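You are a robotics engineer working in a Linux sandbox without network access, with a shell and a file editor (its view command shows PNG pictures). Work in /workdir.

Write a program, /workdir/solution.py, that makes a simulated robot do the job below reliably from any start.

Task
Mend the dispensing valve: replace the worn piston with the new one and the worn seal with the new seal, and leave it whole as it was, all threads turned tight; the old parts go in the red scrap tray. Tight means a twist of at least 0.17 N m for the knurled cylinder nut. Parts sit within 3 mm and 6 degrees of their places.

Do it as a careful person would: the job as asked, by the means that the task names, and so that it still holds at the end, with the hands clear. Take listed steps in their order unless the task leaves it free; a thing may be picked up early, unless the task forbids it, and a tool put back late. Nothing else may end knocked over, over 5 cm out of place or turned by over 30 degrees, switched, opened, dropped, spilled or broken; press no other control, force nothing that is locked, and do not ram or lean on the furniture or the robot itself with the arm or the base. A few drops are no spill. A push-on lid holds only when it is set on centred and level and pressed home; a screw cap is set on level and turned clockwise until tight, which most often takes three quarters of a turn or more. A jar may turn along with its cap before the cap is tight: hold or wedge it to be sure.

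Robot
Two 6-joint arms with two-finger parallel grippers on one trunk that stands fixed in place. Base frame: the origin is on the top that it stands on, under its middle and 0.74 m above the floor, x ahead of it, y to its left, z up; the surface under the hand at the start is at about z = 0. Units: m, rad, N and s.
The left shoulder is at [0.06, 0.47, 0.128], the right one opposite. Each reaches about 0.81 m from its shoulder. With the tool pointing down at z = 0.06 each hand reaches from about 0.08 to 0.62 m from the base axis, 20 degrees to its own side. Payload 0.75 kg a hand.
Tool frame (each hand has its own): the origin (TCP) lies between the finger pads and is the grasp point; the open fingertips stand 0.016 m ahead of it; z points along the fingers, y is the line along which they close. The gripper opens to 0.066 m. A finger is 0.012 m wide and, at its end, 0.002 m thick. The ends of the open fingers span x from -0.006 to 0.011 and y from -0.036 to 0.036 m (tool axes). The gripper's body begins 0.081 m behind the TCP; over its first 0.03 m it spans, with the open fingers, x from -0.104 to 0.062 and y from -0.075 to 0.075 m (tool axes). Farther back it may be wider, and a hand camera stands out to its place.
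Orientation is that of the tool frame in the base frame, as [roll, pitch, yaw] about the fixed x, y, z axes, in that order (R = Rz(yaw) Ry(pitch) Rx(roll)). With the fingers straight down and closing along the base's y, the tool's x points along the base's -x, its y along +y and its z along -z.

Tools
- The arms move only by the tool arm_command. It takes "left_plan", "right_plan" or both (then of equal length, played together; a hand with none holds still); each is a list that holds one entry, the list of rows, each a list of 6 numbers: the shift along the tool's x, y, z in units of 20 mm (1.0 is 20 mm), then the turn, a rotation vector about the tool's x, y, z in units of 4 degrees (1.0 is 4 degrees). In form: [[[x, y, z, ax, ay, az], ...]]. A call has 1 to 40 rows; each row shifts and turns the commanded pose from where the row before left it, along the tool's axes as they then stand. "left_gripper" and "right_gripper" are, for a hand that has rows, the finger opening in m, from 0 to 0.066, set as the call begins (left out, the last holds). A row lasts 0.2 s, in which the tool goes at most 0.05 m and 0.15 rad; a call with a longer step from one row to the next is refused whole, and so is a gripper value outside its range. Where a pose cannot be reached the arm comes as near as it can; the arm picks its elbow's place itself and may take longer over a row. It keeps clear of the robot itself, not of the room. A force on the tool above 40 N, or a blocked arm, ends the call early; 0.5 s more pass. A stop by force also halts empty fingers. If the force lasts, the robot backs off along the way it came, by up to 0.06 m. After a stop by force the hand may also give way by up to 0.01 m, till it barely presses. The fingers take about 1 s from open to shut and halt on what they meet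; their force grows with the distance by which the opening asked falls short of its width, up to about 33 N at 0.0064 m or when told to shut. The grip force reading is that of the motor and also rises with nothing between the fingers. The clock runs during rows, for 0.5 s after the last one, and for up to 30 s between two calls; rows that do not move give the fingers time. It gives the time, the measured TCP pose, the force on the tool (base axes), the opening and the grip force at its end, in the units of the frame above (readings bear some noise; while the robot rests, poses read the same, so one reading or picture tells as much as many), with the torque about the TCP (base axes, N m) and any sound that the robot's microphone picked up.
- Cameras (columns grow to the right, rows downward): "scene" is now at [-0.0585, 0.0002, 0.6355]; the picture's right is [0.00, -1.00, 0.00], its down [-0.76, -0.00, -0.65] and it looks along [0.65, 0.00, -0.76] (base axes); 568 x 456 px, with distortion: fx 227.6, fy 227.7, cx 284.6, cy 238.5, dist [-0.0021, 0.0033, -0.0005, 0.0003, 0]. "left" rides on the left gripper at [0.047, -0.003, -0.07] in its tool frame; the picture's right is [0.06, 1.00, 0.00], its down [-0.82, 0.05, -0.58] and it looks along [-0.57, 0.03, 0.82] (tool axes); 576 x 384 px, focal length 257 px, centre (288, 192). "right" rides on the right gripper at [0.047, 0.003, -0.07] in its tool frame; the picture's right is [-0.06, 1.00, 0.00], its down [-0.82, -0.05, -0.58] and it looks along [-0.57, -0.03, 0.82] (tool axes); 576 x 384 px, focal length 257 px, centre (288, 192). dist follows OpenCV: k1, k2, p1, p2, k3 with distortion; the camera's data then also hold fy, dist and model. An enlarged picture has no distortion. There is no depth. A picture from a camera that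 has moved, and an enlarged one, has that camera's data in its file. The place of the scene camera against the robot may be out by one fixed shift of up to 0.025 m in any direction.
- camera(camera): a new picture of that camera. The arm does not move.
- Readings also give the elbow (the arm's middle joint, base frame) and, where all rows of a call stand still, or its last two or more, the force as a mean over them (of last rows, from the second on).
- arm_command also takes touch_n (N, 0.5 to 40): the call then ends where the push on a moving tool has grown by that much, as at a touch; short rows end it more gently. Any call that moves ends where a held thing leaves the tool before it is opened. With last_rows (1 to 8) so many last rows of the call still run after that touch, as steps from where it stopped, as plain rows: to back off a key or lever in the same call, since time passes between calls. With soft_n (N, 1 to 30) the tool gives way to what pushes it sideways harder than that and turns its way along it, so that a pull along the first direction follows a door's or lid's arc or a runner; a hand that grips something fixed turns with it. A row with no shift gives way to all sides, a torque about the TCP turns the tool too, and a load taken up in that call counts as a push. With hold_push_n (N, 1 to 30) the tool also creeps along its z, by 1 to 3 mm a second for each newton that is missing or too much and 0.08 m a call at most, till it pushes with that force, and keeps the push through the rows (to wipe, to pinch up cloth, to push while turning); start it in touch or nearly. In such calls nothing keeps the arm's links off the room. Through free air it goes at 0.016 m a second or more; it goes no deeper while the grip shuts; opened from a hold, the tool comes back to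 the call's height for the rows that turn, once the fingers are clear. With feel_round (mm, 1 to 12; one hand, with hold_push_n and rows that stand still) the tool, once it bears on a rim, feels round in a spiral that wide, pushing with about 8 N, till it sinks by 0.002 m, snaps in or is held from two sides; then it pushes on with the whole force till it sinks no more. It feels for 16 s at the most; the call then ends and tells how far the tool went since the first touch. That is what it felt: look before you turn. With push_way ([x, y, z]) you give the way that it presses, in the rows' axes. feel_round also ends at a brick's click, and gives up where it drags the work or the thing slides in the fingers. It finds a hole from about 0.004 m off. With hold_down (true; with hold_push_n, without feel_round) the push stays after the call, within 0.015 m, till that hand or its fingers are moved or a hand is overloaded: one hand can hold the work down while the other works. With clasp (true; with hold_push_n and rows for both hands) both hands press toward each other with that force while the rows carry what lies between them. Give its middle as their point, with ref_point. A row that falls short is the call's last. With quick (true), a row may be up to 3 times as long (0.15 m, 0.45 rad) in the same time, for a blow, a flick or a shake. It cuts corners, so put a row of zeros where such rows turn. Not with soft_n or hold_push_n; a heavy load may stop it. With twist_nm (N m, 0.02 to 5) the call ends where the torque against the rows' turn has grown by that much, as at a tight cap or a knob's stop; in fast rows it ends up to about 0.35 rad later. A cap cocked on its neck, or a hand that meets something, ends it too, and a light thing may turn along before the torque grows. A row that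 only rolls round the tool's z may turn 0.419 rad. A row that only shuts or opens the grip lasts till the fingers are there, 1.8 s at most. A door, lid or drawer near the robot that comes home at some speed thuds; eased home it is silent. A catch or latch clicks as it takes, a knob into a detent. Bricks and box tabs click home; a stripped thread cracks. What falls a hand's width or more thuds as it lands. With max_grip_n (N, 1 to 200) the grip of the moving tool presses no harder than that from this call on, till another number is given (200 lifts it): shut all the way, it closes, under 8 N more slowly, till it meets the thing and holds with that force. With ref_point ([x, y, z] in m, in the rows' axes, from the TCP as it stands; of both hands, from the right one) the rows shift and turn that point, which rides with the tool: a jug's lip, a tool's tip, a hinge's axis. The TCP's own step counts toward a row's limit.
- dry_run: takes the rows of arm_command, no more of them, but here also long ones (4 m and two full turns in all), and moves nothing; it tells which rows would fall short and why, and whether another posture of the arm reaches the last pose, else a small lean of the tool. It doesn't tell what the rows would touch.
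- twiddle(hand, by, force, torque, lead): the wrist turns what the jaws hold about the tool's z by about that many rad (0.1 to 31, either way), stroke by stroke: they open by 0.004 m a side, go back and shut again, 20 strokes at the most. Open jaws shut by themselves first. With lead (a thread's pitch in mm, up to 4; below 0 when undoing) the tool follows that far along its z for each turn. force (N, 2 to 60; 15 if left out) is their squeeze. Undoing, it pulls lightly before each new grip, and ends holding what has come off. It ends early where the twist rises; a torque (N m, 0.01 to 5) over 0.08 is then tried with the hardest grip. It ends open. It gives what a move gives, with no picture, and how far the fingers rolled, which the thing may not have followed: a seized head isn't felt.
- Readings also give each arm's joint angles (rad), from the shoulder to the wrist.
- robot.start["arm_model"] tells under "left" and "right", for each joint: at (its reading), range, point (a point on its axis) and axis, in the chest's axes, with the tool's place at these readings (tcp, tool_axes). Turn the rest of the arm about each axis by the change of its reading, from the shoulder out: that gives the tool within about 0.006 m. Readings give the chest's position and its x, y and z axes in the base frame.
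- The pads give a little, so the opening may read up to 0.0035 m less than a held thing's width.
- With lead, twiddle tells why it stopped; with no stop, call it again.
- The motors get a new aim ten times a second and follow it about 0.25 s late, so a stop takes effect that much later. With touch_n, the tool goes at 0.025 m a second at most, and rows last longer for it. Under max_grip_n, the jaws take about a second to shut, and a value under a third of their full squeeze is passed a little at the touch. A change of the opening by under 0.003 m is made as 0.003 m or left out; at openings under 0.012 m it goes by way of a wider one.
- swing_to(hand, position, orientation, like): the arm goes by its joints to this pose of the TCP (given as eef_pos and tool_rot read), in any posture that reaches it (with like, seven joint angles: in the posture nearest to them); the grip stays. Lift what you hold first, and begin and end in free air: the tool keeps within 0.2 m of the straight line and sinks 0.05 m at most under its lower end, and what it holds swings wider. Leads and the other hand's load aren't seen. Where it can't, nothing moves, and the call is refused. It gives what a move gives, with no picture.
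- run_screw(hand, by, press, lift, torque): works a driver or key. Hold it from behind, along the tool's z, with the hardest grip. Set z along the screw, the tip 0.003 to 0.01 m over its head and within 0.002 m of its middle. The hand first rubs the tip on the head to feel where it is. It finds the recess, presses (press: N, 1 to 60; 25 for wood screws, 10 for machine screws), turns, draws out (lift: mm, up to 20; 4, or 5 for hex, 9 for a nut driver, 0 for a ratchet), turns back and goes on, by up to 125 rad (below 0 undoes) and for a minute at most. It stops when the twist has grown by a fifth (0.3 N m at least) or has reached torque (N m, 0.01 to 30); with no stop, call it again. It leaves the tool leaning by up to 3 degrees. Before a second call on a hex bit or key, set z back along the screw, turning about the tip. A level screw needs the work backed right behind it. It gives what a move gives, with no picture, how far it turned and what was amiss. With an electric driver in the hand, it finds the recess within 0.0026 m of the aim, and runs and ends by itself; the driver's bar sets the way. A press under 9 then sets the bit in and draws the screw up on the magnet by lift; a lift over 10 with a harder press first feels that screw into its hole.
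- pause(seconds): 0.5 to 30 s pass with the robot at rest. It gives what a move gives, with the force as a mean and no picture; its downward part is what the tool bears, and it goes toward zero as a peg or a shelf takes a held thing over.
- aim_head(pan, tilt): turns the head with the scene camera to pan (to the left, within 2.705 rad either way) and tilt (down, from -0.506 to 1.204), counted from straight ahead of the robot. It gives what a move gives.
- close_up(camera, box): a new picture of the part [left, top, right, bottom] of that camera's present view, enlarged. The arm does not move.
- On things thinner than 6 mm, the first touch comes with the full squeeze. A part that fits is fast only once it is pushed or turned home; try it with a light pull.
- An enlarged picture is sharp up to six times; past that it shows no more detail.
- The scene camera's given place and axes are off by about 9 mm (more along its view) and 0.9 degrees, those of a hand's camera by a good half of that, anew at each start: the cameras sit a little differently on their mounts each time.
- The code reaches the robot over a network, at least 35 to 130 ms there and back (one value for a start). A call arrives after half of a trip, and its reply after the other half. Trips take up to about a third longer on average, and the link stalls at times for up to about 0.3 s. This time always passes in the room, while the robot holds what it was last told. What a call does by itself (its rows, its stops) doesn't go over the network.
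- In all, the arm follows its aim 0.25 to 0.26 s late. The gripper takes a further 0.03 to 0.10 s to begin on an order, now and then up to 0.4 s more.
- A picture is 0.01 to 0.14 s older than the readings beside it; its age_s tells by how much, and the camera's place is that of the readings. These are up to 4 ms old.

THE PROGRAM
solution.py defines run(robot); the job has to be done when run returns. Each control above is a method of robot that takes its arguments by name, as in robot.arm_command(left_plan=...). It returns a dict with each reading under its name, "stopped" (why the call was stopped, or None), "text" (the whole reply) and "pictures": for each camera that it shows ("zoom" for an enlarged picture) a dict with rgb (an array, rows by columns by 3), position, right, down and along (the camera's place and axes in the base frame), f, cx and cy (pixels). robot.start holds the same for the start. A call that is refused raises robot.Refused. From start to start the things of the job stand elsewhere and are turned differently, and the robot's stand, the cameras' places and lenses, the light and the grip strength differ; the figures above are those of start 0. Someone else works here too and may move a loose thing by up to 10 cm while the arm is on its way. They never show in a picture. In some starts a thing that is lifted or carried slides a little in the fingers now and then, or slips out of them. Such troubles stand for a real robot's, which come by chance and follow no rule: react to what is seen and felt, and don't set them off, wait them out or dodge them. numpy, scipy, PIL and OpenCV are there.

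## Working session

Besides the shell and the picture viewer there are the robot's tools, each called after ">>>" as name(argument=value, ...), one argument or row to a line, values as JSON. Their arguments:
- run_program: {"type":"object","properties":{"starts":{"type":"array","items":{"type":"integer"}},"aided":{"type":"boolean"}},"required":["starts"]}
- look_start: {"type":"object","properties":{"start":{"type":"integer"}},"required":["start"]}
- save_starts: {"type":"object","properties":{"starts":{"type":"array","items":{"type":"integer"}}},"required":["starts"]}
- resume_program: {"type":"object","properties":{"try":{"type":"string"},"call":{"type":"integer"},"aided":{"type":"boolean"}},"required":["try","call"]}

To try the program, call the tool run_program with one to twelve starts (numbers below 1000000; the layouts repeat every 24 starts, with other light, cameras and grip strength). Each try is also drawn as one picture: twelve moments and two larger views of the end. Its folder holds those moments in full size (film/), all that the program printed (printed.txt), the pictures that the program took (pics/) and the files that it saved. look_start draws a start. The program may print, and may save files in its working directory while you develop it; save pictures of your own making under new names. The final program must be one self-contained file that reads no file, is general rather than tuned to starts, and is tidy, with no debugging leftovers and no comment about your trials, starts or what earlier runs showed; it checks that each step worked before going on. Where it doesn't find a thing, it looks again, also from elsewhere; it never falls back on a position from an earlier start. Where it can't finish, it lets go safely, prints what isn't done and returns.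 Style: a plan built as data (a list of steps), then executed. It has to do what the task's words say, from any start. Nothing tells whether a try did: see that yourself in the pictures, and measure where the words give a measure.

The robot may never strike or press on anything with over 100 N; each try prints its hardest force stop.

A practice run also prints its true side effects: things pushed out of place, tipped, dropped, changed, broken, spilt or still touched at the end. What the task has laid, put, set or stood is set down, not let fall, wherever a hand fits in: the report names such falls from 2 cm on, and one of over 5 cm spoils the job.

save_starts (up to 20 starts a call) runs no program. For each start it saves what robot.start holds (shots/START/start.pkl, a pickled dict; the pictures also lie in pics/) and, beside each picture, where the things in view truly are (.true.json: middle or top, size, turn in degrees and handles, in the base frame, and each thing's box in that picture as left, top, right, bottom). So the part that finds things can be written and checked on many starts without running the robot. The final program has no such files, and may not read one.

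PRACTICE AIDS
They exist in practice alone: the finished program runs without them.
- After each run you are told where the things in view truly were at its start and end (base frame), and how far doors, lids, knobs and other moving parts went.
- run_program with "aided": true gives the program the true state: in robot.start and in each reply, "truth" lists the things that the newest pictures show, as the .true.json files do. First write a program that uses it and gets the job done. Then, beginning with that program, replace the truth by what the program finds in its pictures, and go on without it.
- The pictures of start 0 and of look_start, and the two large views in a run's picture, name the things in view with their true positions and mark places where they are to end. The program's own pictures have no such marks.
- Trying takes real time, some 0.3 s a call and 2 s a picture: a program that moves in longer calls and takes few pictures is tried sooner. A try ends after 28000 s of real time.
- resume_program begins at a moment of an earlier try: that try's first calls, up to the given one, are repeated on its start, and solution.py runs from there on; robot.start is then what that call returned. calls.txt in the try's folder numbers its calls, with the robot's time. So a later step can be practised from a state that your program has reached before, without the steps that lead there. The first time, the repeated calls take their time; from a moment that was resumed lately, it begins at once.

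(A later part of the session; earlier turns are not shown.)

```bash
cd /workdir/dev; cat geo.py kin.py see.py
```

```text
import cv2
import numpy as np
from scipy.ndimage import map_coordinates
from scipy.optimize import least_squares
from scipy.spatial import ConvexHull
from scipy.spatial.transform import Rotation

MM = 0.001
EX, EY, EZ = np.eye(3)


# ---------------------------------------------------------------- poses

def unit(v):
    v = np.asarray(v, float)
    return v / np.maximum(np.linalg.norm(v, axis=-1, keepdims=True), 1e-12)


def rot(vector):
    return Rotation.from_rotvec(vector).as_matrix()


def rotvec(R):
    return Rotation.from_matrix(R[:3, :3]).as_rotvec()


def pose(p=(0, 0, 0), R=None):
    T = np.eye(4)
    T[:3, 3] = p
    if R is not None:
        T[:3, :3] = R
    return T


def inv(T):
    return pose(-T[:3, :3].T @ T[:3, 3], T[:3, :3].T)


def apply(T, points):
    return np.asarray(points, float) @ T[:3, :3].T + T[:3, 3]


def moved(T, shift):
    return pose(shift) @ T


def nudged(T, step):
    """T shifted by step[:3] and turned about its own origin by step[3:], in the outer axes."""
    return pose(T[:3, 3] + step[:3], rot(step[3:]) @ T[:3, :3])


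def gap(T, goal):
    """The step for which nudged(T, step) is the goal."""
    return np.r_[goal[:3, 3] - T[:3, 3], rotvec(goal[:3, :3] @ T[:3, :3].T)]


def swing(a, b):
    """The least rotation that turns direction a into direction b."""
    a, b = unit(a), unit(b)
    axis = np.cross(a, b)
    if np.linalg.norm(axis) < 1e-9:
        axis = np.cross(a, EX if abs(a[0]) < 0.9 else EY)
    return rot(unit(axis) * np.arccos(np.clip(a @ b, -1, 1)))


def angle(a, b):
    return float(np.arccos(np.clip(unit(a) @ unit(b), -1, 1)))


def down(yaw):
    """Tool axes with the fingers straight down; at yaw 0 they close along the base's y."""
    return rot(EZ * yaw) @ np.diag([-1.0, 1.0, -1.0])
from geo import *
JOINTS = [0, 1, 3, 4, 5, 6]
class Chain:
    """The arm's geometry as the motors' readings give it."""

    def __init__(self, start, side):
        model = start["arm_model"][side]
        chest = pose(start["chest position"], Rotation.from_matrix(np.array(start["chest axes"]).T).as_matrix())
        self.rest = np.array(model["at"])[JOINTS]
        self.limits = np.array(model["range"])[JOINTS].T
        self.points = apply(chest, np.array(model["point"])[JOINTS])
        self.axes = unit(np.array(model["axis"])[JOINTS] @ chest[:3, :3].T)
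        self.tool = chest @ pose(model["tcp"], Rotation.from_matrix(np.array(model["tool_axes"]).T).as_matrix())

    def forward(self, q):
        """The tool's pose and its Jacobian."""
        T, axes, points = np.eye(4), [], []
        for axis, point, turn in zip(self.axes, self.points, q - self.rest):
            axes.append(T[:3, :3] @ axis)
            points.append(apply(T, point))
            R = cv2.Rodrigues(axis * turn)[0]
            T = T @ pose(point - R @ point, R)
        T = T @ self.tool
        return T, np.c_[np.cross(axes, T[:3, 3] - np.array(points)), axes].T

    def solve(self, goal, q):
        """The joint angles next to q that give the pose, or None."""
        for _ in range(40):
            T, J = self.forward(q)
            miss = gap(T, goal)
            if np.abs(miss).max() < 1e-6:
                return q
            step = np.linalg.solve(J.T @ J + 1e-7 * np.eye(6), J.T @ miss)
            q = np.clip(q + step * min(1, 0.4 / np.abs(step).max()), *self.limits)
        return None
def read_pose(r,side): return pose(r[side+'_eef_pos'],Rotation.from_euler('xyz',r[side+'_tool_rot']).as_matrix())
from geo import *
# ---------------------------------------------------------------- shapes and pictures

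class Shape:
    """A rigid thing as its visible edges and the convex solids that hide what is behind (sizes in mm)."""

    def __init__(self):
        self.lines, self.rings, self.walls, self.solids = [], [], [], []

    def line(self, a, b):
        self.lines.append((np.array(a) * MM, np.array(b) * MM))
        return self

    def ring(self, r, z, at=(0, 0)):
        self.rings.append((np.array([at[0], at[1], z]) * MM, r * MM))
        return self

    def solid(self, corners, grow=-0.15):
        planes = np.unique(ConvexHull(np.array(corners) * MM).equations.round(7), axis=0)
        self.solids.append(planes - [0, 0, 0, grow * MM])
        return self

    def box(self, x, y, z, edges="xyz", levels=(0, 1)):
        self.solid([(a, b, c) for a in x for b in y for c in z])
        for i in (0, 1):
            for j in (0, 1):
                if "x" in edges and j in levels:
                    self.line((x[0], y[i], z[j]), (x[1], y[i], z[j]))
                if "y" in edges and j in levels:
                    self.line((x[i], y[0], z[j]), (x[i], y[1], z[j]))
                if "z" in edges:
                    self.line((x[i], y[j], z[0]), (x[i], y[j], z[1]))
        return self

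    def drum(self, r, z, at=(0, 0), rings=(0, 1), wall=True):
        turn = np.linspace(0, 2 * np.pi, 20, endpoint=False)
        self.solid([(at[0] + r * np.cos(t), at[1] + r * np.sin(t), h) for t in turn for h in z], -0.05)
        for i in rings:
            self.ring(r, z[i], at)
        if wall:
            self.walls.append((np.array(at) * MM, r * MM, z[0] * MM, z[1] * MM))
        return self

    def middle(self):
        return np.mean([end for ends in self.lines for end in ends] + [centre for centre, _ in self.rings], axis=0)

    def samples(self, eye, spacing):
        """Points along the edges as seen from eye, with the edges' directions and numbers."""
        lines = list(self.lines)
        for at, r, z0, z1 in self.walls:
            way = eye[:2] - at
            if np.linalg.norm(way) > 1.5 * r:
                for side in (-1, 1):
                    t = np.arctan2(way[1], way[0]) + side * np.arccos(r / np.linalg.norm(way))
                    foot = at + r * np.array([np.cos(t), np.sin(t)])
                    lines.append((np.r_[foot, z0], np.r_[foot, z1]))
            else:
                lines += [None, None]
        points, ways, numbers = [], [], []
        for number, ends in enumerate(lines):
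            if ends is not None:
                n = max(2, int(np.linalg.norm(ends[1] - ends[0]) / spacing))
                points.append(ends[0] + np.outer((np.arange(n) + 0.5) / n, ends[1] - ends[0]))
                ways.append(np.tile(unit(ends[1] - ends[0]), (n, 1)))
                numbers.append(np.full(n, number))
        for number, (centre, r) in enumerate(self.rings, len(lines)):
            t = np.linspace(0, 2 * np.pi, max(12, int(2 * np.pi * r / spacing)), endpoint=False)
            points.append(centre + r * np.c_[np.cos(t), np.sin(t), 0 * t])
            ways.append(np.c_[-np.sin(t), np.cos(t), 0 * t])
            numbers.append(np.full(len(t), number))
        return np.vstack(points), np.vstack(ways), np.concatenate(numbers)

    def hides(self, eye, points):
        hidden = np.zeros(len(points), bool)
        for planes in self.solids:
            outside = planes[:, :3] @ eye + planes[:, 3]
            rate = (points - eye) @ planes[:, :3].T
            t = -outside / np.where(np.abs(rate) < 1e-12, 1e-12, rate)
            enter = np.where(rate < 0, t, 0).max(1)
            leave = np.where(rate >= 0, t, 1).min(1)
            hidden |= np.minimum(leave, 1) > np.maximum(enter, 0)
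        return hidden


class View:
    """A picture with its pinhole camera; T is the camera's pose."""

    def __init__(self, picture, T=None):
        self.rgb = np.asarray(picture["rgb"])
        self.f, self.centre = picture["f"], np.array([picture["cx"], picture["cy"]]) - 0.5
        axes = Rotation.from_matrix(np.c_[picture["right"], picture["down"], picture["along"]])
        self.T = pose(picture["position"], axes.as_matrix()) if T is None else T
        self.size = np.array(self.rgb.shape[1::-1])
        self.smooth = cv2.GaussianBlur(self.rgb.astype(np.float32), (0, 0), 0.8)

    def project(self, points, T=None):
        local = apply(inv(self.T if T is None else T), points)
        return self.centre + self.f * local[..., :2] / np.maximum(local[..., 2:], 1e-3)

    def ray(self, pixel):
        flat = (np.asarray(pixel, float) - self.centre) / self.f
        return unit(np.concatenate([flat, np.ones_like(flat[..., :1])], -1) @ self.T[:3, :3].T)

    def at_height(self, pixel, z):
        way = self.ray(pixel)
        return self.T[:3, 3] + way * (z - self.T[2, 3]) / way[..., 2:]

    def box(self, at, radius, zoom=6):
        """The part of this picture that shows a ball of the radius round a point."""
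        half = self.f * radius / np.linalg.norm(at - self.T[:3, 3]) * self.size / self.size[1]
        half = np.clip(half, self.size / 2 / zoom, self.size / 2)
        middle = np.clip(self.project(at), half, self.size - half)
        return np.rint(np.r_[middle - half, middle + half]).astype(int).tolist()

    def inside(self, pixels, margin=3):
        return np.all((pixels > margin) & (pixels < self.size - 1 - margin), axis=-1)

    def colours(self, pixels):
        flat = pixels.reshape(len(pixels), -1, 2).astype(np.float32)
        found = cv2.remap(self.smooth, flat, None, cv2.INTER_LINEAR, borderMode=cv2.BORDER_REPLICATE)
        return found.reshape(pixels.shape[:-1] + (3,))

    def outline(self, shape, T, others=(), spacing=5):
        """The edge points of a shape that are in sight: points and directions (own axes), edge numbers."""
        eye = apply(inv(T), self.T[:3, 3])
        points, ways, numbers = shape.samples(eye, spacing * np.linalg.norm(eye - shape.middle()) / self.f)
        placed = apply(T, points)
        keep = self.inside(self.project(placed)) & ((placed - self.T[:3, 3]) @ self.T[:3, 2] > 0.02)
        keep &= np.abs(np.sum(unit(points - eye) * ways, 1)) < 0.97
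        for thing, where in [(shape, T), *others]:
            back = inv(where)
            keep[keep] = ~thing.hides(apply(back, self.T[:3, 3]), apply(back, placed[keep]))
        return points[keep], ways[keep], numbers[keep]

    def normals(self, points, ways):
        pixels = self.project(points)
        along = unit(self.project(points + 1e-4 * ways) - pixels)
        return pixels, along[:, ::-1] * [1, -1]

    def slopes(self, pixels, normals, reach):
        """The colour's rate of change across each edge, at half-pixel steps out to the reach."""
        steps = np.arange(-reach - 1, reach + 1.1, 0.5)
        across = pixels[:, None] + steps[:, None] * normals[:, None]
        along = (normals[:, ::-1] * [1, -1])[:, None]
        profile = sum(self.colours(across + k * along) for k in (-1.5, 0, 1.5)) / 3
        return steps[1:-1], np.linalg.norm(profile[:, 2:] - profile[:, :-2], axis=-1)

    def edges(self, pixels, normals, reach):
        """The offset of the likeliest edge along each normal, and a weight that is 0 where there is none."""
        steps, slope = self.slopes(pixels, normals, reach)
        before, here, after = slope[:, :-2], slope[:, 1:-1], slope[:, 2:]
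        peak = (here >= before) & (here > after) & (here > 4)
        worth = peak * np.sqrt(np.minimum(here, 60)) * np.exp(-(steps[1:-1] / reach) ** 2)
        rows, best = np.arange(len(pixels)), worth.argmax(1)
        a, b, c = before[rows, best], here[rows, best], after[rows, best]
        offset = steps[1:-1][best] + 0.25 * (a - c) / np.minimum(a - 2 * b + c, -1e-6)
        found = worth[rows, best] > 0
        return np.where(found, offset, 0), found * np.minimum(b / 20, 1)

    def best_shift(self, pixels, normals, reach):
        """The shift in the picture, within the reach, that lays the most edge points on edges that run their way."""
        scale = min(1.0, 16 / reach)
        small = cv2.GaussianBlur(cv2.resize(self.smooth, None, fx=scale, fy=scale, interpolation=cv2.INTER_AREA), (0, 0), 0.6)
        gx, gy = (cv2.Sobel(small, cv2.CV_32F, *order) / 8 for order in ((1, 0), (0, 1)))
        xx, xy, yy = (gx * gx).sum(2), (gx * gy).sum(2), (gy * gy).sum(2)
        r = int(np.ceil(reach * scale))
        norm = xx + yy + 25
        fields = np.pad(np.stack([(xx - yy) / norm, 2 * xy / norm]), ((0, 0), (r + 1, r + 1), (r + 1, r + 1)))
        total = np.zeros((2 * r + 1, 2 * r + 1))
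        for (u, v), (a, b) in zip(np.rint((pixels + 0.5) * scale + 0.5).astype(int), normals):
            patch = fields[:, v:v + 2 * r + 1, u:u + 2 * r + 1]
            total += np.maximum(patch[0] * (a * a - b * b) + patch[1] * 2 * a * b, 0) ** 2
        row, column = np.unravel_index(total.argmax(), total.shape)
        return np.array([column - r, row - r]) / scale, total.max() / len(pixels)


class Match:
    """How well a fit came out: the share of edge points found, their number, and the information on its numbers."""

    def __init__(self, numbers, share, count, information):
        self.numbers, self.share, self.count, self.information = numbers, share, count, information


def fit(sights, spread, reaches, search=0):
    """Adjusts some numbers, from zero, until modelled edges lie on those in the pictures.

    Each sight is (view, shape, place, screens): place(numbers) is the shape's pose in the frame of the view, and
    screens are (shape, pose) of what may hide it. Spread is how far each number may be out. Reaches and the first,
    rough search are lengths at the thing.
    """
    prior = np.diag(1 / np.asarray(spread, float) ** 2)
    x, steps = np.zeros(len(prior)), np.eye(len(prior)) * 1e-6
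    for stage, reach in enumerate([search] * bool(search) + list(reaches)):
        targets = []
        for view, shape, place, screens in sights:
            T = place(x)
            points, ways, _ = view.outline(shape, T, screens)
            if len(points) < 4:
                continue
            pixels, normals = view.normals(apply(T, points), ways @ T[:3, :3].T)
            scale = view.f / np.linalg.norm(apply(T, points.mean(0)) - view.T[:3, 3])
            span = max(reach * scale, 1.5)
            if search and stage == 0:
                shift = view.best_shift(pixels, normals, span)[0]
                offsets, weights = normals @ shift, np.full(len(points), 0.3)
            else:
                offsets, weights = view.edges(pixels, normals, span)
            targets.append((view, place, points, pixels + offsets[:, None] * normals, normals, weights, span, scale))
        if not targets:
            return Match(x, 0.0, 0, 0 * prior)

        def misses(numbers):
            return np.concatenate([np.sum((view.project(apply(place(numbers), points)) - goal) * normals, 1)
                                   for view, place, points, goal, normals, *_ in targets])

        weights, spans, scales = (np.concatenate([np.broadcast_to(t[k], len(t[2])) for t in targets]) for k in (5, 6, 7))
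        miss = misses(x)
        J = np.stack([misses(x + step) - miss for step in steps], 1) / 1e-6
        for _ in range(5):
            trust = weights / (1 + (4 * miss / spans) ** 2) / np.maximum(spans / 2, 1) ** 2
            information = J.T @ (trust[:, None] * J)
            x = x - np.linalg.solve(information + prior, J.T @ (trust * miss) + prior @ x)
            miss = misses(x)
    found = (weights > 0) & (np.abs(miss) < np.maximum(0.7, 0.25 * MM * scales))
    return Match(x, found.mean(), len(miss), information)


def register(view, things, screens=(), search=0, spread=(0.004, 0.03), reaches=(2.5, 1.5, 1, 0.6, 0.4)):
    """Moves the view's camera to where the things, which stand at known poses, fit its picture."""
    start = view.T

    def sight(k):
        shape, T = things[k]
        return view, shape, lambda x: start @ inv(nudged(start, x)) @ T, [*things[:k], *things[k + 1:], *screens]

    match = fit([sight(k) for k in range(len(things))], np.repeat(spread, 3), np.array(reaches) * MM, search)
    view.T = nudged(start, match.numbers)
    return match
```

```bash
cd /workdir/dev; cat model.py arm.py dbg.py build.py
```

```text
from see import *
# ---------------------------------------------------------------- the things (sizes in mm)

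STUD = 29
def stand_shape():
    shape = Shape().box((-24, 24), (-38, 38), (40, 72)).box((-39.1, 39.1), (-65.1, 65.1), (0, 6.5), "xy", (1,))
    for side in (-1, 1):
        shape.box((-21, 21), (24 * side, 38 * side), (8, 40), "z")
        shape.ring(6, 9, (-27, 54 * side)).ring(6, 9, (27, 54 * side))
    return shape
def cylinder_shape():
    return Shape().box((-23.9, 23.9), (-38, 38), (0, 52))
def nut_shape():
    return Shape().drum(10.3, (4, 13.3), rings=()).ring(10.2, 14).ring(3.75, 14)
def studs_shape():
    shape = Shape()
    for side in (-1, 1):
        shape.drum(2.95, (72, 130.5), (0, side * STUD), rings=(0,)).ring(1.85, 133.1, (0, side * STUD))
    return shape
STUDS = studs_shape()
SPRING = Shape().drum(9.95, (1, 19.1), rings=(1,))
PISTON = Shape().drum(17.03, (34.7, 46.7)).ring(17.03, 39).ring(17.03, 42.5).drum(6, (48, 58), rings=(1,)).drum(3, (2, 34), rings=())
SEAL = Shape().drum(10.5, (0, 22)).ring(3.3, 22)
STAND, CYLINDER, NUT = stand_shape(), cylinder_shape(), nut_shape()
HOLDER = Shape().box((-30, 30), (-30, 30), (0, 38), levels=(1,)).ring(3.4, 38)

def finger_edges(width):
    shape = Shape()
    for side in (-1, 1):
        for a, b in (((7.7, -0.11, 16), (-1.78, -0.11, 16)), ((-1.78, -0.11, 16), (-14.57, 3.5, -20)),
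                     ((8.52, 2.74, 14), (12.33, 11.16, -5))):
            shape.line(*[(x, side * (width / MM / 2 + y), z) for x, y, z in (a, b)])
    return shape

def hand_shape(width):
    shape = Shape()
    for side in (-1, 1):
        sections = ((16, -1.8, 8.6, 0, 1.8), (-20, -14.6, 15.3, 0, 18), (-55, -27, 22, 0, 36), (-81, -36, 24, 0, 42))
        shape.solid([(x, side * (width / MM / 2 + y), z) for z, x0, x1, y0, y1 in sections
                     for x in (x0, x1) for y in (y0, y1)], 0.6)
    return shape
from kin import *
from model import *
class Trouble(Exception):
    """A step did not work."""

MOUNTS = {side: pose([0.0472, -0.0029 * s, -0.07], Rotation.from_matrix(np.c_[
    [0.0594 * s, 0.9982, 0], [-0.8167, 0.0486 * s, -0.5749], [-0.5739, 0.0348 * s, 0.8182]]).as_matrix())
    for side, s in (("left", 1), ("right", -1))}
STIFFNESS = np.array([45, 265, 230, 78, 37, 10.4])

class Arm:
    """One arm: where its tool truly is in the valve's frame, and moves that allow for its soft, sticky joints."""

    def __init__(self, robot, side):
        self.robot, self.side, self.chain = robot, side, Chain(robot.start, side)
        self.mount = MOUNTS[side]
        self.errors = np.zeros(18)
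        self.doubt = np.diag(np.r_[[0.025] * 6, [0.012] * 3, 0.02, 0.02, 0.03, [0.0007] * 3, [0.003] * 3] ** 2)
        self.valve = np.eye(4)
        self.band = np.array([np.array([0, -11, -4, 0, 0, 0]), [3, 17, 10, 2, 5, 3]]).T * 0.001
        self.band_doubt = np.array([np.diag([0.005, 0.3 * h]) ** 2 for h in self.band[:, 1]])
        self.q = self.seen_at = self.chain.rest
        self.read(robot.start)
        self.command = self.chain.forward(self.q)[0]

    def read(self, reply):
        self.reply = reply
        self.width = reply[self.side + "_width"]
        q = np.array(reply[self.side + "_joint angles"])[JOINTS]
        self.q = self.blend(q, read_pose(reply, self.side), 0.001)
        return reply

    def blend(self, q, T, turn_noise):
        """The joint angles that agree best with a reading of the joints and a reading of the pose."""
        here, J = self.chain.forward(q)
        weight = 1 / np.repeat([0.0001, turn_noise], 3) ** 2
        return q + np.linalg.solve(J.T @ (weight[:, None] * J) + np.eye(6) / 0.001 ** 2, J.T @ (weight * gap(here, T)))

    def bent(self, q, errors):
        """The true joint angles: the read ones with their offsets and their sag under the arm's weight."""
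        T, J = self.chain.forward(q)
        lever = (J[2] + 0.1 * np.cross(J[3:].T, -T[:3, 2])[:, 2]) / 0.3
        return q + errors[:6] + np.r_[0, errors[6], errors[7], errors[8], errors[8], 0] * lever

    def frame(self, errors):
        return inv(nudged(self.valve, np.r_[errors[9:11], 0, 0, 0, errors[11]]))

    def tool_at(self, q, errors):
        return nudged(self.frame(errors) @ self.chain.forward(self.bent(q, errors))[0], errors[12:])

    @property
    def tool(self):
        return self.tool_at(self.q, self.errors)

    def angles(self, goal, q):
        """The joint readings, next to q, at which the tool truly has this pose; None if there are none."""
        true = self.chain.solve(inv(self.frame(self.errors)) @ nudged(goal, -self.errors[12:]), self.bent(q, self.errors))
        if true is None:
            return None
        q = true - self.errors[:6]
        return q + true - self.bent(q, self.errors)

    def picture(self, at=None, radius=0.05, zoom=6):
        """A view from the hand camera, enlarged round a point if one is given."""
        if at is None:
            picture = self.robot.camera(camera=self.side)["pictures"][self.side]
        else:
            whole = View(self.robot.start["pictures"][self.side], self.tool @ self.mount)
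            picture = self.robot.close_up(camera=self.side, box=whole.box(at, radius, zoom))["pictures"]["zoom"]
        view = View(picture)
        self.q = self.blend(self.q, view.T @ inv(MOUNTS[self.side]), 0.001)
        view.T = self.tool @ self.mount
        return view

    def learn(self, camera, information):
        """Takes in a measurement of where the hand camera is."""
        travel = np.abs(self.q - self.seen_at).max()
        keep = np.r_[np.ones(12), np.full(6, np.exp(-travel / 0.25) * 0.95)]
        fresh = np.r_[np.zeros(12), [0.0007] * 3, [0.003] * 3] ** 2 * (1 - keep ** 2)
        before, doubt = self.errors * keep, self.doubt * np.outer(keep, keep) + np.diag(fresh)
        noise = np.linalg.inv(information + np.eye(6)) * 0.7 ** 2 + np.diag(np.repeat([0.0001, 0.001], 3) ** 2)
        errors = before
        for _ in range(3):
            here = self.tool_at(self.q, errors) @ self.mount
            H = np.stack([gap(here, self.tool_at(self.q, errors + step) @ self.mount) for step in np.eye(18) * 1e-6], 1) / 1e-6
            gain = doubt @ H.T @ np.linalg.inv(H @ doubt @ H.T + noise)
            errors = before + gain @ (gap(here, camera) + H @ (errors - before))
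        self.errors, self.doubt, self.seen_at = errors, (np.eye(18) - gain @ H) @ doubt, self.q

    def play(self, commands, **options):
        """Sends rows that take the commanded pose through those of these joint angles."""
        rows = []
        for q in commands:
            goal = self.chain.forward(q)[0]
            whole = gap(self.command, goal)
            parts = int(max(np.linalg.norm(whole[:3]) / 0.048, np.linalg.norm(whole[3:]) / 0.145)) + 1
            for _ in range(parts):
                after = nudged(self.command, whole / parts)
                step = inv(self.command) @ after
                rows.append(np.r_[step[:3, 3] / 0.02, np.degrees(rotvec(step)) / 4].tolist())
                self.command = after
        for first in range(0, len(rows), 40):
            reply = self.read(self.robot.arm_command(**{self.side + "_plan": [rows[first:first + 40]]}, **options))
            if reply["stopped"]:
                self.command = self.chain.forward(self.q + self.band[:, 0])[0]
                self.band_doubt[:, 0, 0] += self.band[:, 1] ** 2
                break
        return reply

    def path(self, goals, pace):
        """Joint angles along straight lines through the goals, a row's travel apart."""
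        T, path = self.tool, [self.q]
        for goal in goals:
            whole = gap(T, goal)
            parts = int(max(np.linalg.norm(whole[:3]) / pace, np.linalg.norm(whole[3:]) / min(0.13, 6 * pace))) + 1
            for k in range(1, parts + 1):
                path.append(self.angles(nudged(T, whole * k / parts), path[-1]))
                if path[-1] is None or np.abs(path[-1] - path[-2]).max() > 0.6:
                    raise Trouble("the %s arm cannot reach there" % self.side)
            T = goal

    def move(self, *goals, pace=0.025, force=None, free=True, **options):
        """Goes along straight lines through the goals; each joint is led by as much as its friction takes.

        With force, the arm also presses that hard at the end. Only a free move teaches the joints' dead bands.
        """
        path = self.path(goals, pace)
        path = np.vstack([path[:-1], path[-2] + np.outer([0.7, 1], path[-1] - path[-2])])
        bias, half = self.band.T
        commands, way, mark = [], np.zeros(6), path[0]
        for before, q in zip(path, path[1:]):
            going = np.abs(q - mark) > 0.0003
            way, mark = np.where(going, np.sign(q - mark), way), np.where(going, q, mark)
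            if not commands:
                commands.append(before + bias + 0.9 * way * half)
            commands.append(q + bias + way * half)
        lead = commands[-1]
        commands += [lead] * 2
        if force is not None:
            J = self.chain.forward(path[-1])[1]
            extra = J[:3].T @ (inv(self.frame(self.errors))[:3, :3] @ force) / STIFFNESS
            commands += [lead + extra * share for share in (0.25, 0.5, 0.75, 1, 1, 1)]
        else:
            commands.append(path[-1] + bias + 0.3 * way * half)
        start = self.q
        reply = self.play(commands, **options)
        if free and force is None and not reply["stopped"]:
            self.learn_bands(lead - self.q, way, start, path)
        return reply

    def learn_bands(self, lag, way, start, path):
        self.band_doubt[:, 0, 0] += (0.0005 + 0.01 * np.abs(path[-1] - start).max()) ** 2
        self.band_doubt[:, 1, 1] += 0.0002 ** 2
        for j in np.flatnonzero(way):
            H = np.array([1, way[j]])
            turned = (self.q[j] - (path[:, j].min() if way[j] > 0 else path[:, j].max())) * way[j]
            surprise = lag[j] - H @ self.band[j]
            if turned > 0.0015 or surprise * way[j] > 0:
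                gain = self.band_doubt[j] @ H / (H @ self.band_doubt[j] @ H + 0.0008 ** 2)
                self.band[j] += gain * surprise
                self.band_doubt[j] -= np.outer(gain, H @ self.band_doubt[j])

    def settle(self, goal, within=0.0004, tries=4, point=(0, 0, 0), **options):
        """Moves until a point of the tool is this near to where the goal has it."""
        for _ in range(tries):
            miss = np.linalg.norm(apply(self.tool, point) - apply(goal, point))
            if miss < within and np.linalg.norm(gap(self.tool, goal)[3:]) < max(0.006, 10 * within):
                return True
            self.move(goal, pace=max(0.003, min(0.025, miss / 4)), **options)
        return np.linalg.norm(apply(self.tool, point) - apply(goal, point)) < 2 * within

    @property
    def aim(self):
        """The joint angles of the commanded pose."""
        return self.chain.solve(self.command, self.q)

    def levers(self, point):
        """How fast each joint moves a point of the tool."""
        T, J = self.chain.forward(self.q)
        return self.frame(self.errors)[:3, :3] @ (J[:3] + np.cross(J[3:].T, T[:3, :3] @ point).T)

    def trim(self, point, target, within=0.0003, tries=8):
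        """Pulses two joints until the shoulder alone would lower a point of the tool onto the target."""
        boost, last = np.zeros(2), np.zeros(2)
        for attempt in range(tries + 1):
            J, miss = self.levers(point), target - apply(self.tool, point)
            flatten = np.c_[np.eye(2), -J[:2, 1] / J[2, 1]]
            J, miss = flatten @ J, flatten @ miss
            if np.linalg.norm(miss) < within or attempt == tries:
                return np.linalg.norm(miss)
            pairs = [[3, 4], [0, 4], [3, 2], [0, 2]]
            pair = max(pairs, key=lambda pair: min(np.linalg.svd(J[:, pair])[1][-1], 0.1))
            turn = np.linalg.solve(J[:, pair], miss)
            turn *= np.abs(turn) * np.linalg.norm(J[:, pair], axis=0) > 0.45 * within
            boost = np.where(turn * last > 0.5 * last ** 2, boost + 0.002, 0 * boost)
            rest, pulse, last = self.aim, self.aim, turn
            going = turn != 0
            rest[pair] = np.where(going, (self.q + self.band[:, 0])[pair] + turn, rest[pair])
            pulse[pair] = rest[pair] + np.sign(turn) * (self.band[pair, 1] + boost) + 0.5 * turn
            self.play([pulse, pulse, rest])
            log('   trim', pair, miss*1000, turn*1000, boost*1000)

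    def sink(self, point, depth):
        """Lowers a point of the tool with the shoulder alone, while friction holds the other joints."""
        start, turn = self.aim, -depth / self.levers(point)[2, 1]
        edge = self.q[1] + self.band[1, 0] + np.sign(turn) * self.band[1, 1]
        shares = np.r_[np.linspace(0, 1, int(abs(depth) / 0.002) + 2), 1]
        return self.play([np.r_[start[0], edge + share * turn, start[2:]] for share in shares])

    def grip(self, width, rows=4, **options):
        """Sets the fingers while the arm rests."""
        q = self.q + self.band[:, 0]
        return self.play([q] * rows, **{self.side + "_gripper": float(width)}, **options)

    def roll(self, turn, pace=0.4, **options):
        """Turns the wrist alone, anticlockwise as seen from behind; the other joints rest."""
        rows = int(abs(turn) / pace) + 1
        self.command = self.command @ pose(R=rot(-EZ * turn))
        plan = [[0, 0, 0, 0, 0, -np.degrees(turn / rows) / 4]] * rows + [[0] * 6]
        return self.read(self.robot.arm_command(**{self.side + "_plan": [plan]}, **options))

    def swing(self, goal, like=None):
        """Goes by the joints to a pose in free air, after which the commanded pose is known exactly."""
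        q = self.angles(goal, self.q if like is None else like)
        if q is None:
            raise Trouble("the %s arm cannot reach there" % self.side)
        T = self.chain.forward(q)[0]
        self.read(self.robot.swing_to(hand=self.side, position=T[:3, 3].tolist(), like=np.insert(q, 2, 0).tolist(),
                                      orientation=Rotation.from_matrix(T[:3, :3]).as_euler("xyz").tolist()))
        self.command = T
        self.band[:, 0] = np.array([0, -11, -4, 0, 0, 0]) * 0.001
        self.band_doubt[:, 0, 0] += 0.003 ** 2

    def find_mount(self):
        """Measures how the camera sits on the hand, from the fingers' edges at two openings."""
        sights, start = [], self.mount
        for width in (0.018, 0.044):
            self.grip(width)
            view = self.picture(apply(self.tool, [0, 0, 0.004]), 0.036 if width > 0.03 else 0.024)
            view.T = start
            sights.append((view, finger_edges(self.width), lambda x: start @ inv(nudged(start, x)), ()))
        match = fit(sights, [0.005] * 3 + [0.008] * 3, np.array([3, 2, 1.2, 0.6, 0.3, 0.2]) * MM, search=0.012)
        self.mount = nudged(start, match.numbers)
        return match
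import pickle, time, io, base64, zlib, traceback
np.set_printoptions(precision=2,suppress=True,linewidth=220)
_log=[]
class Recorder:
    def __init__(self, robot, start=None, first=0):
        self._r=robot; self.Refused=robot.Refused; self.start=start or robot.start; self.calls=[]; self.first=first
        self.calls.append(('start',{},self._plain(self.start),0))
    def _plain(self,r,pics=True):
        d={k:v for k,v in r.items() if k!='pictures'}
        d['pictures']={k:{a:p[a] for a in p.keys()} for k,p in r.get('pictures',{}).items()} if pics else {}
        return d
    def __getattr__(self,name):
        def call(**kw):
            t=time.time(); r=getattr(self._r,name)(**kw)
            self.calls.append((name,kw,self._plain(r,False),time.time()-t)); return r
        return call
    def number(self): return self.first+len(self.calls)-1
    def save(self): pickle.dump(self.calls,open('calls.pkl','wb'))
def log(*a):
    with open('log.txt','a') as f: print(*a,file=f)
def draw(view, things, others=(), scale=1, spacing=4):
    im=cv2.resize(view.rgb[:,:,::-1],None,fx=scale,fy=scale,interpolation=cv2.INTER_CUBIC)
    for i,(shape,T) in enumerate(things):
        p,w,_=view.outline(shape,T,[t for j,t in enumerate(things) if j!=i]+list(others),spacing)
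        for u in view.project(apply(T,p)):
            u=(u+0.5)*scale-0.5
            cv2.circle(im,(int(round(u[0]*16)),int(round(u[1]*16))),10,(0,0,255) if i%2==0 else (255,0,255),-1,cv2.LINE_AA,4)
    return im
def keep(tag,view,things=(),others=(),**extra):
    _log.append(dict(tag=tag,rgb=view.rgb,f=view.f,centre=view.centre,T=view.T,**extra))
    cv2.imwrite('d%03d_%s.jpg'%(len(_log),tag),draw(view,things,others),[cv2.IMWRITE_JPEG_QUALITY,92])
def dump(): pickle.dump(_log,open('views.pkl','wb'))
class _P(pickle.Pickler):
    def persistent_id(self,o):
        if isinstance(o,Recorder): return 'robot'
        if isinstance(o,(type,Shape)) or callable(o):
            for k,v in globals().items():
                if v is o and (isinstance(o,Shape) or getattr(o,'__module__','').startswith('<run') or getattr(o,'__module__','')=='__main__'): return 'g:'+k
        return None
def checkpoint(robot,name,obj):
    b=io.BytesIO(); _P(b).dump(obj)
    pickle.dump((robot.calls[0][2],robot.number(),b.getvalue()),open('ck_%s_%d.pkl'%(name,robot.number()),'wb'))
def restore(robot,text):
    start,first,blob=pickle.loads(zlib.decompress(base64.b64decode(text)))
    robot=Recorder(robot,start,first)
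    class U(pickle.Unpickler):
        def persistent_load(self,k): return robot if k=='robot' else globals()[k[2:]]
    return robot,U(io.BytesIO(blob)).load()
import sys,re,base64,zlib,pickle
args=sys.argv[1:]; state='None'
if '--state' in args:
    i=args.index('--state'); start,first,blob=pickle.load(open(args[i+1],'rb')); del args[i:i+2]
    for p in start['pictures'].values(): p['rgb']=p['rgb']*0
    state=repr(base64.b64encode(zlib.compress(pickle.dumps((start,first,blob)))).decode())
out=[re.sub(r'(?m)^from (geo|vis|kin|rec|arm|model|see|find|job) import \*\n','',open('/workdir/dev/'+f).read()) for f in args]
text='\n'.join(out)+('\nSTATE=%s\n'%state if 'dbg.py' in args else '')
compile(text,'solution.py','exec')
open('/workdir/solution.py','w').write(text)
```

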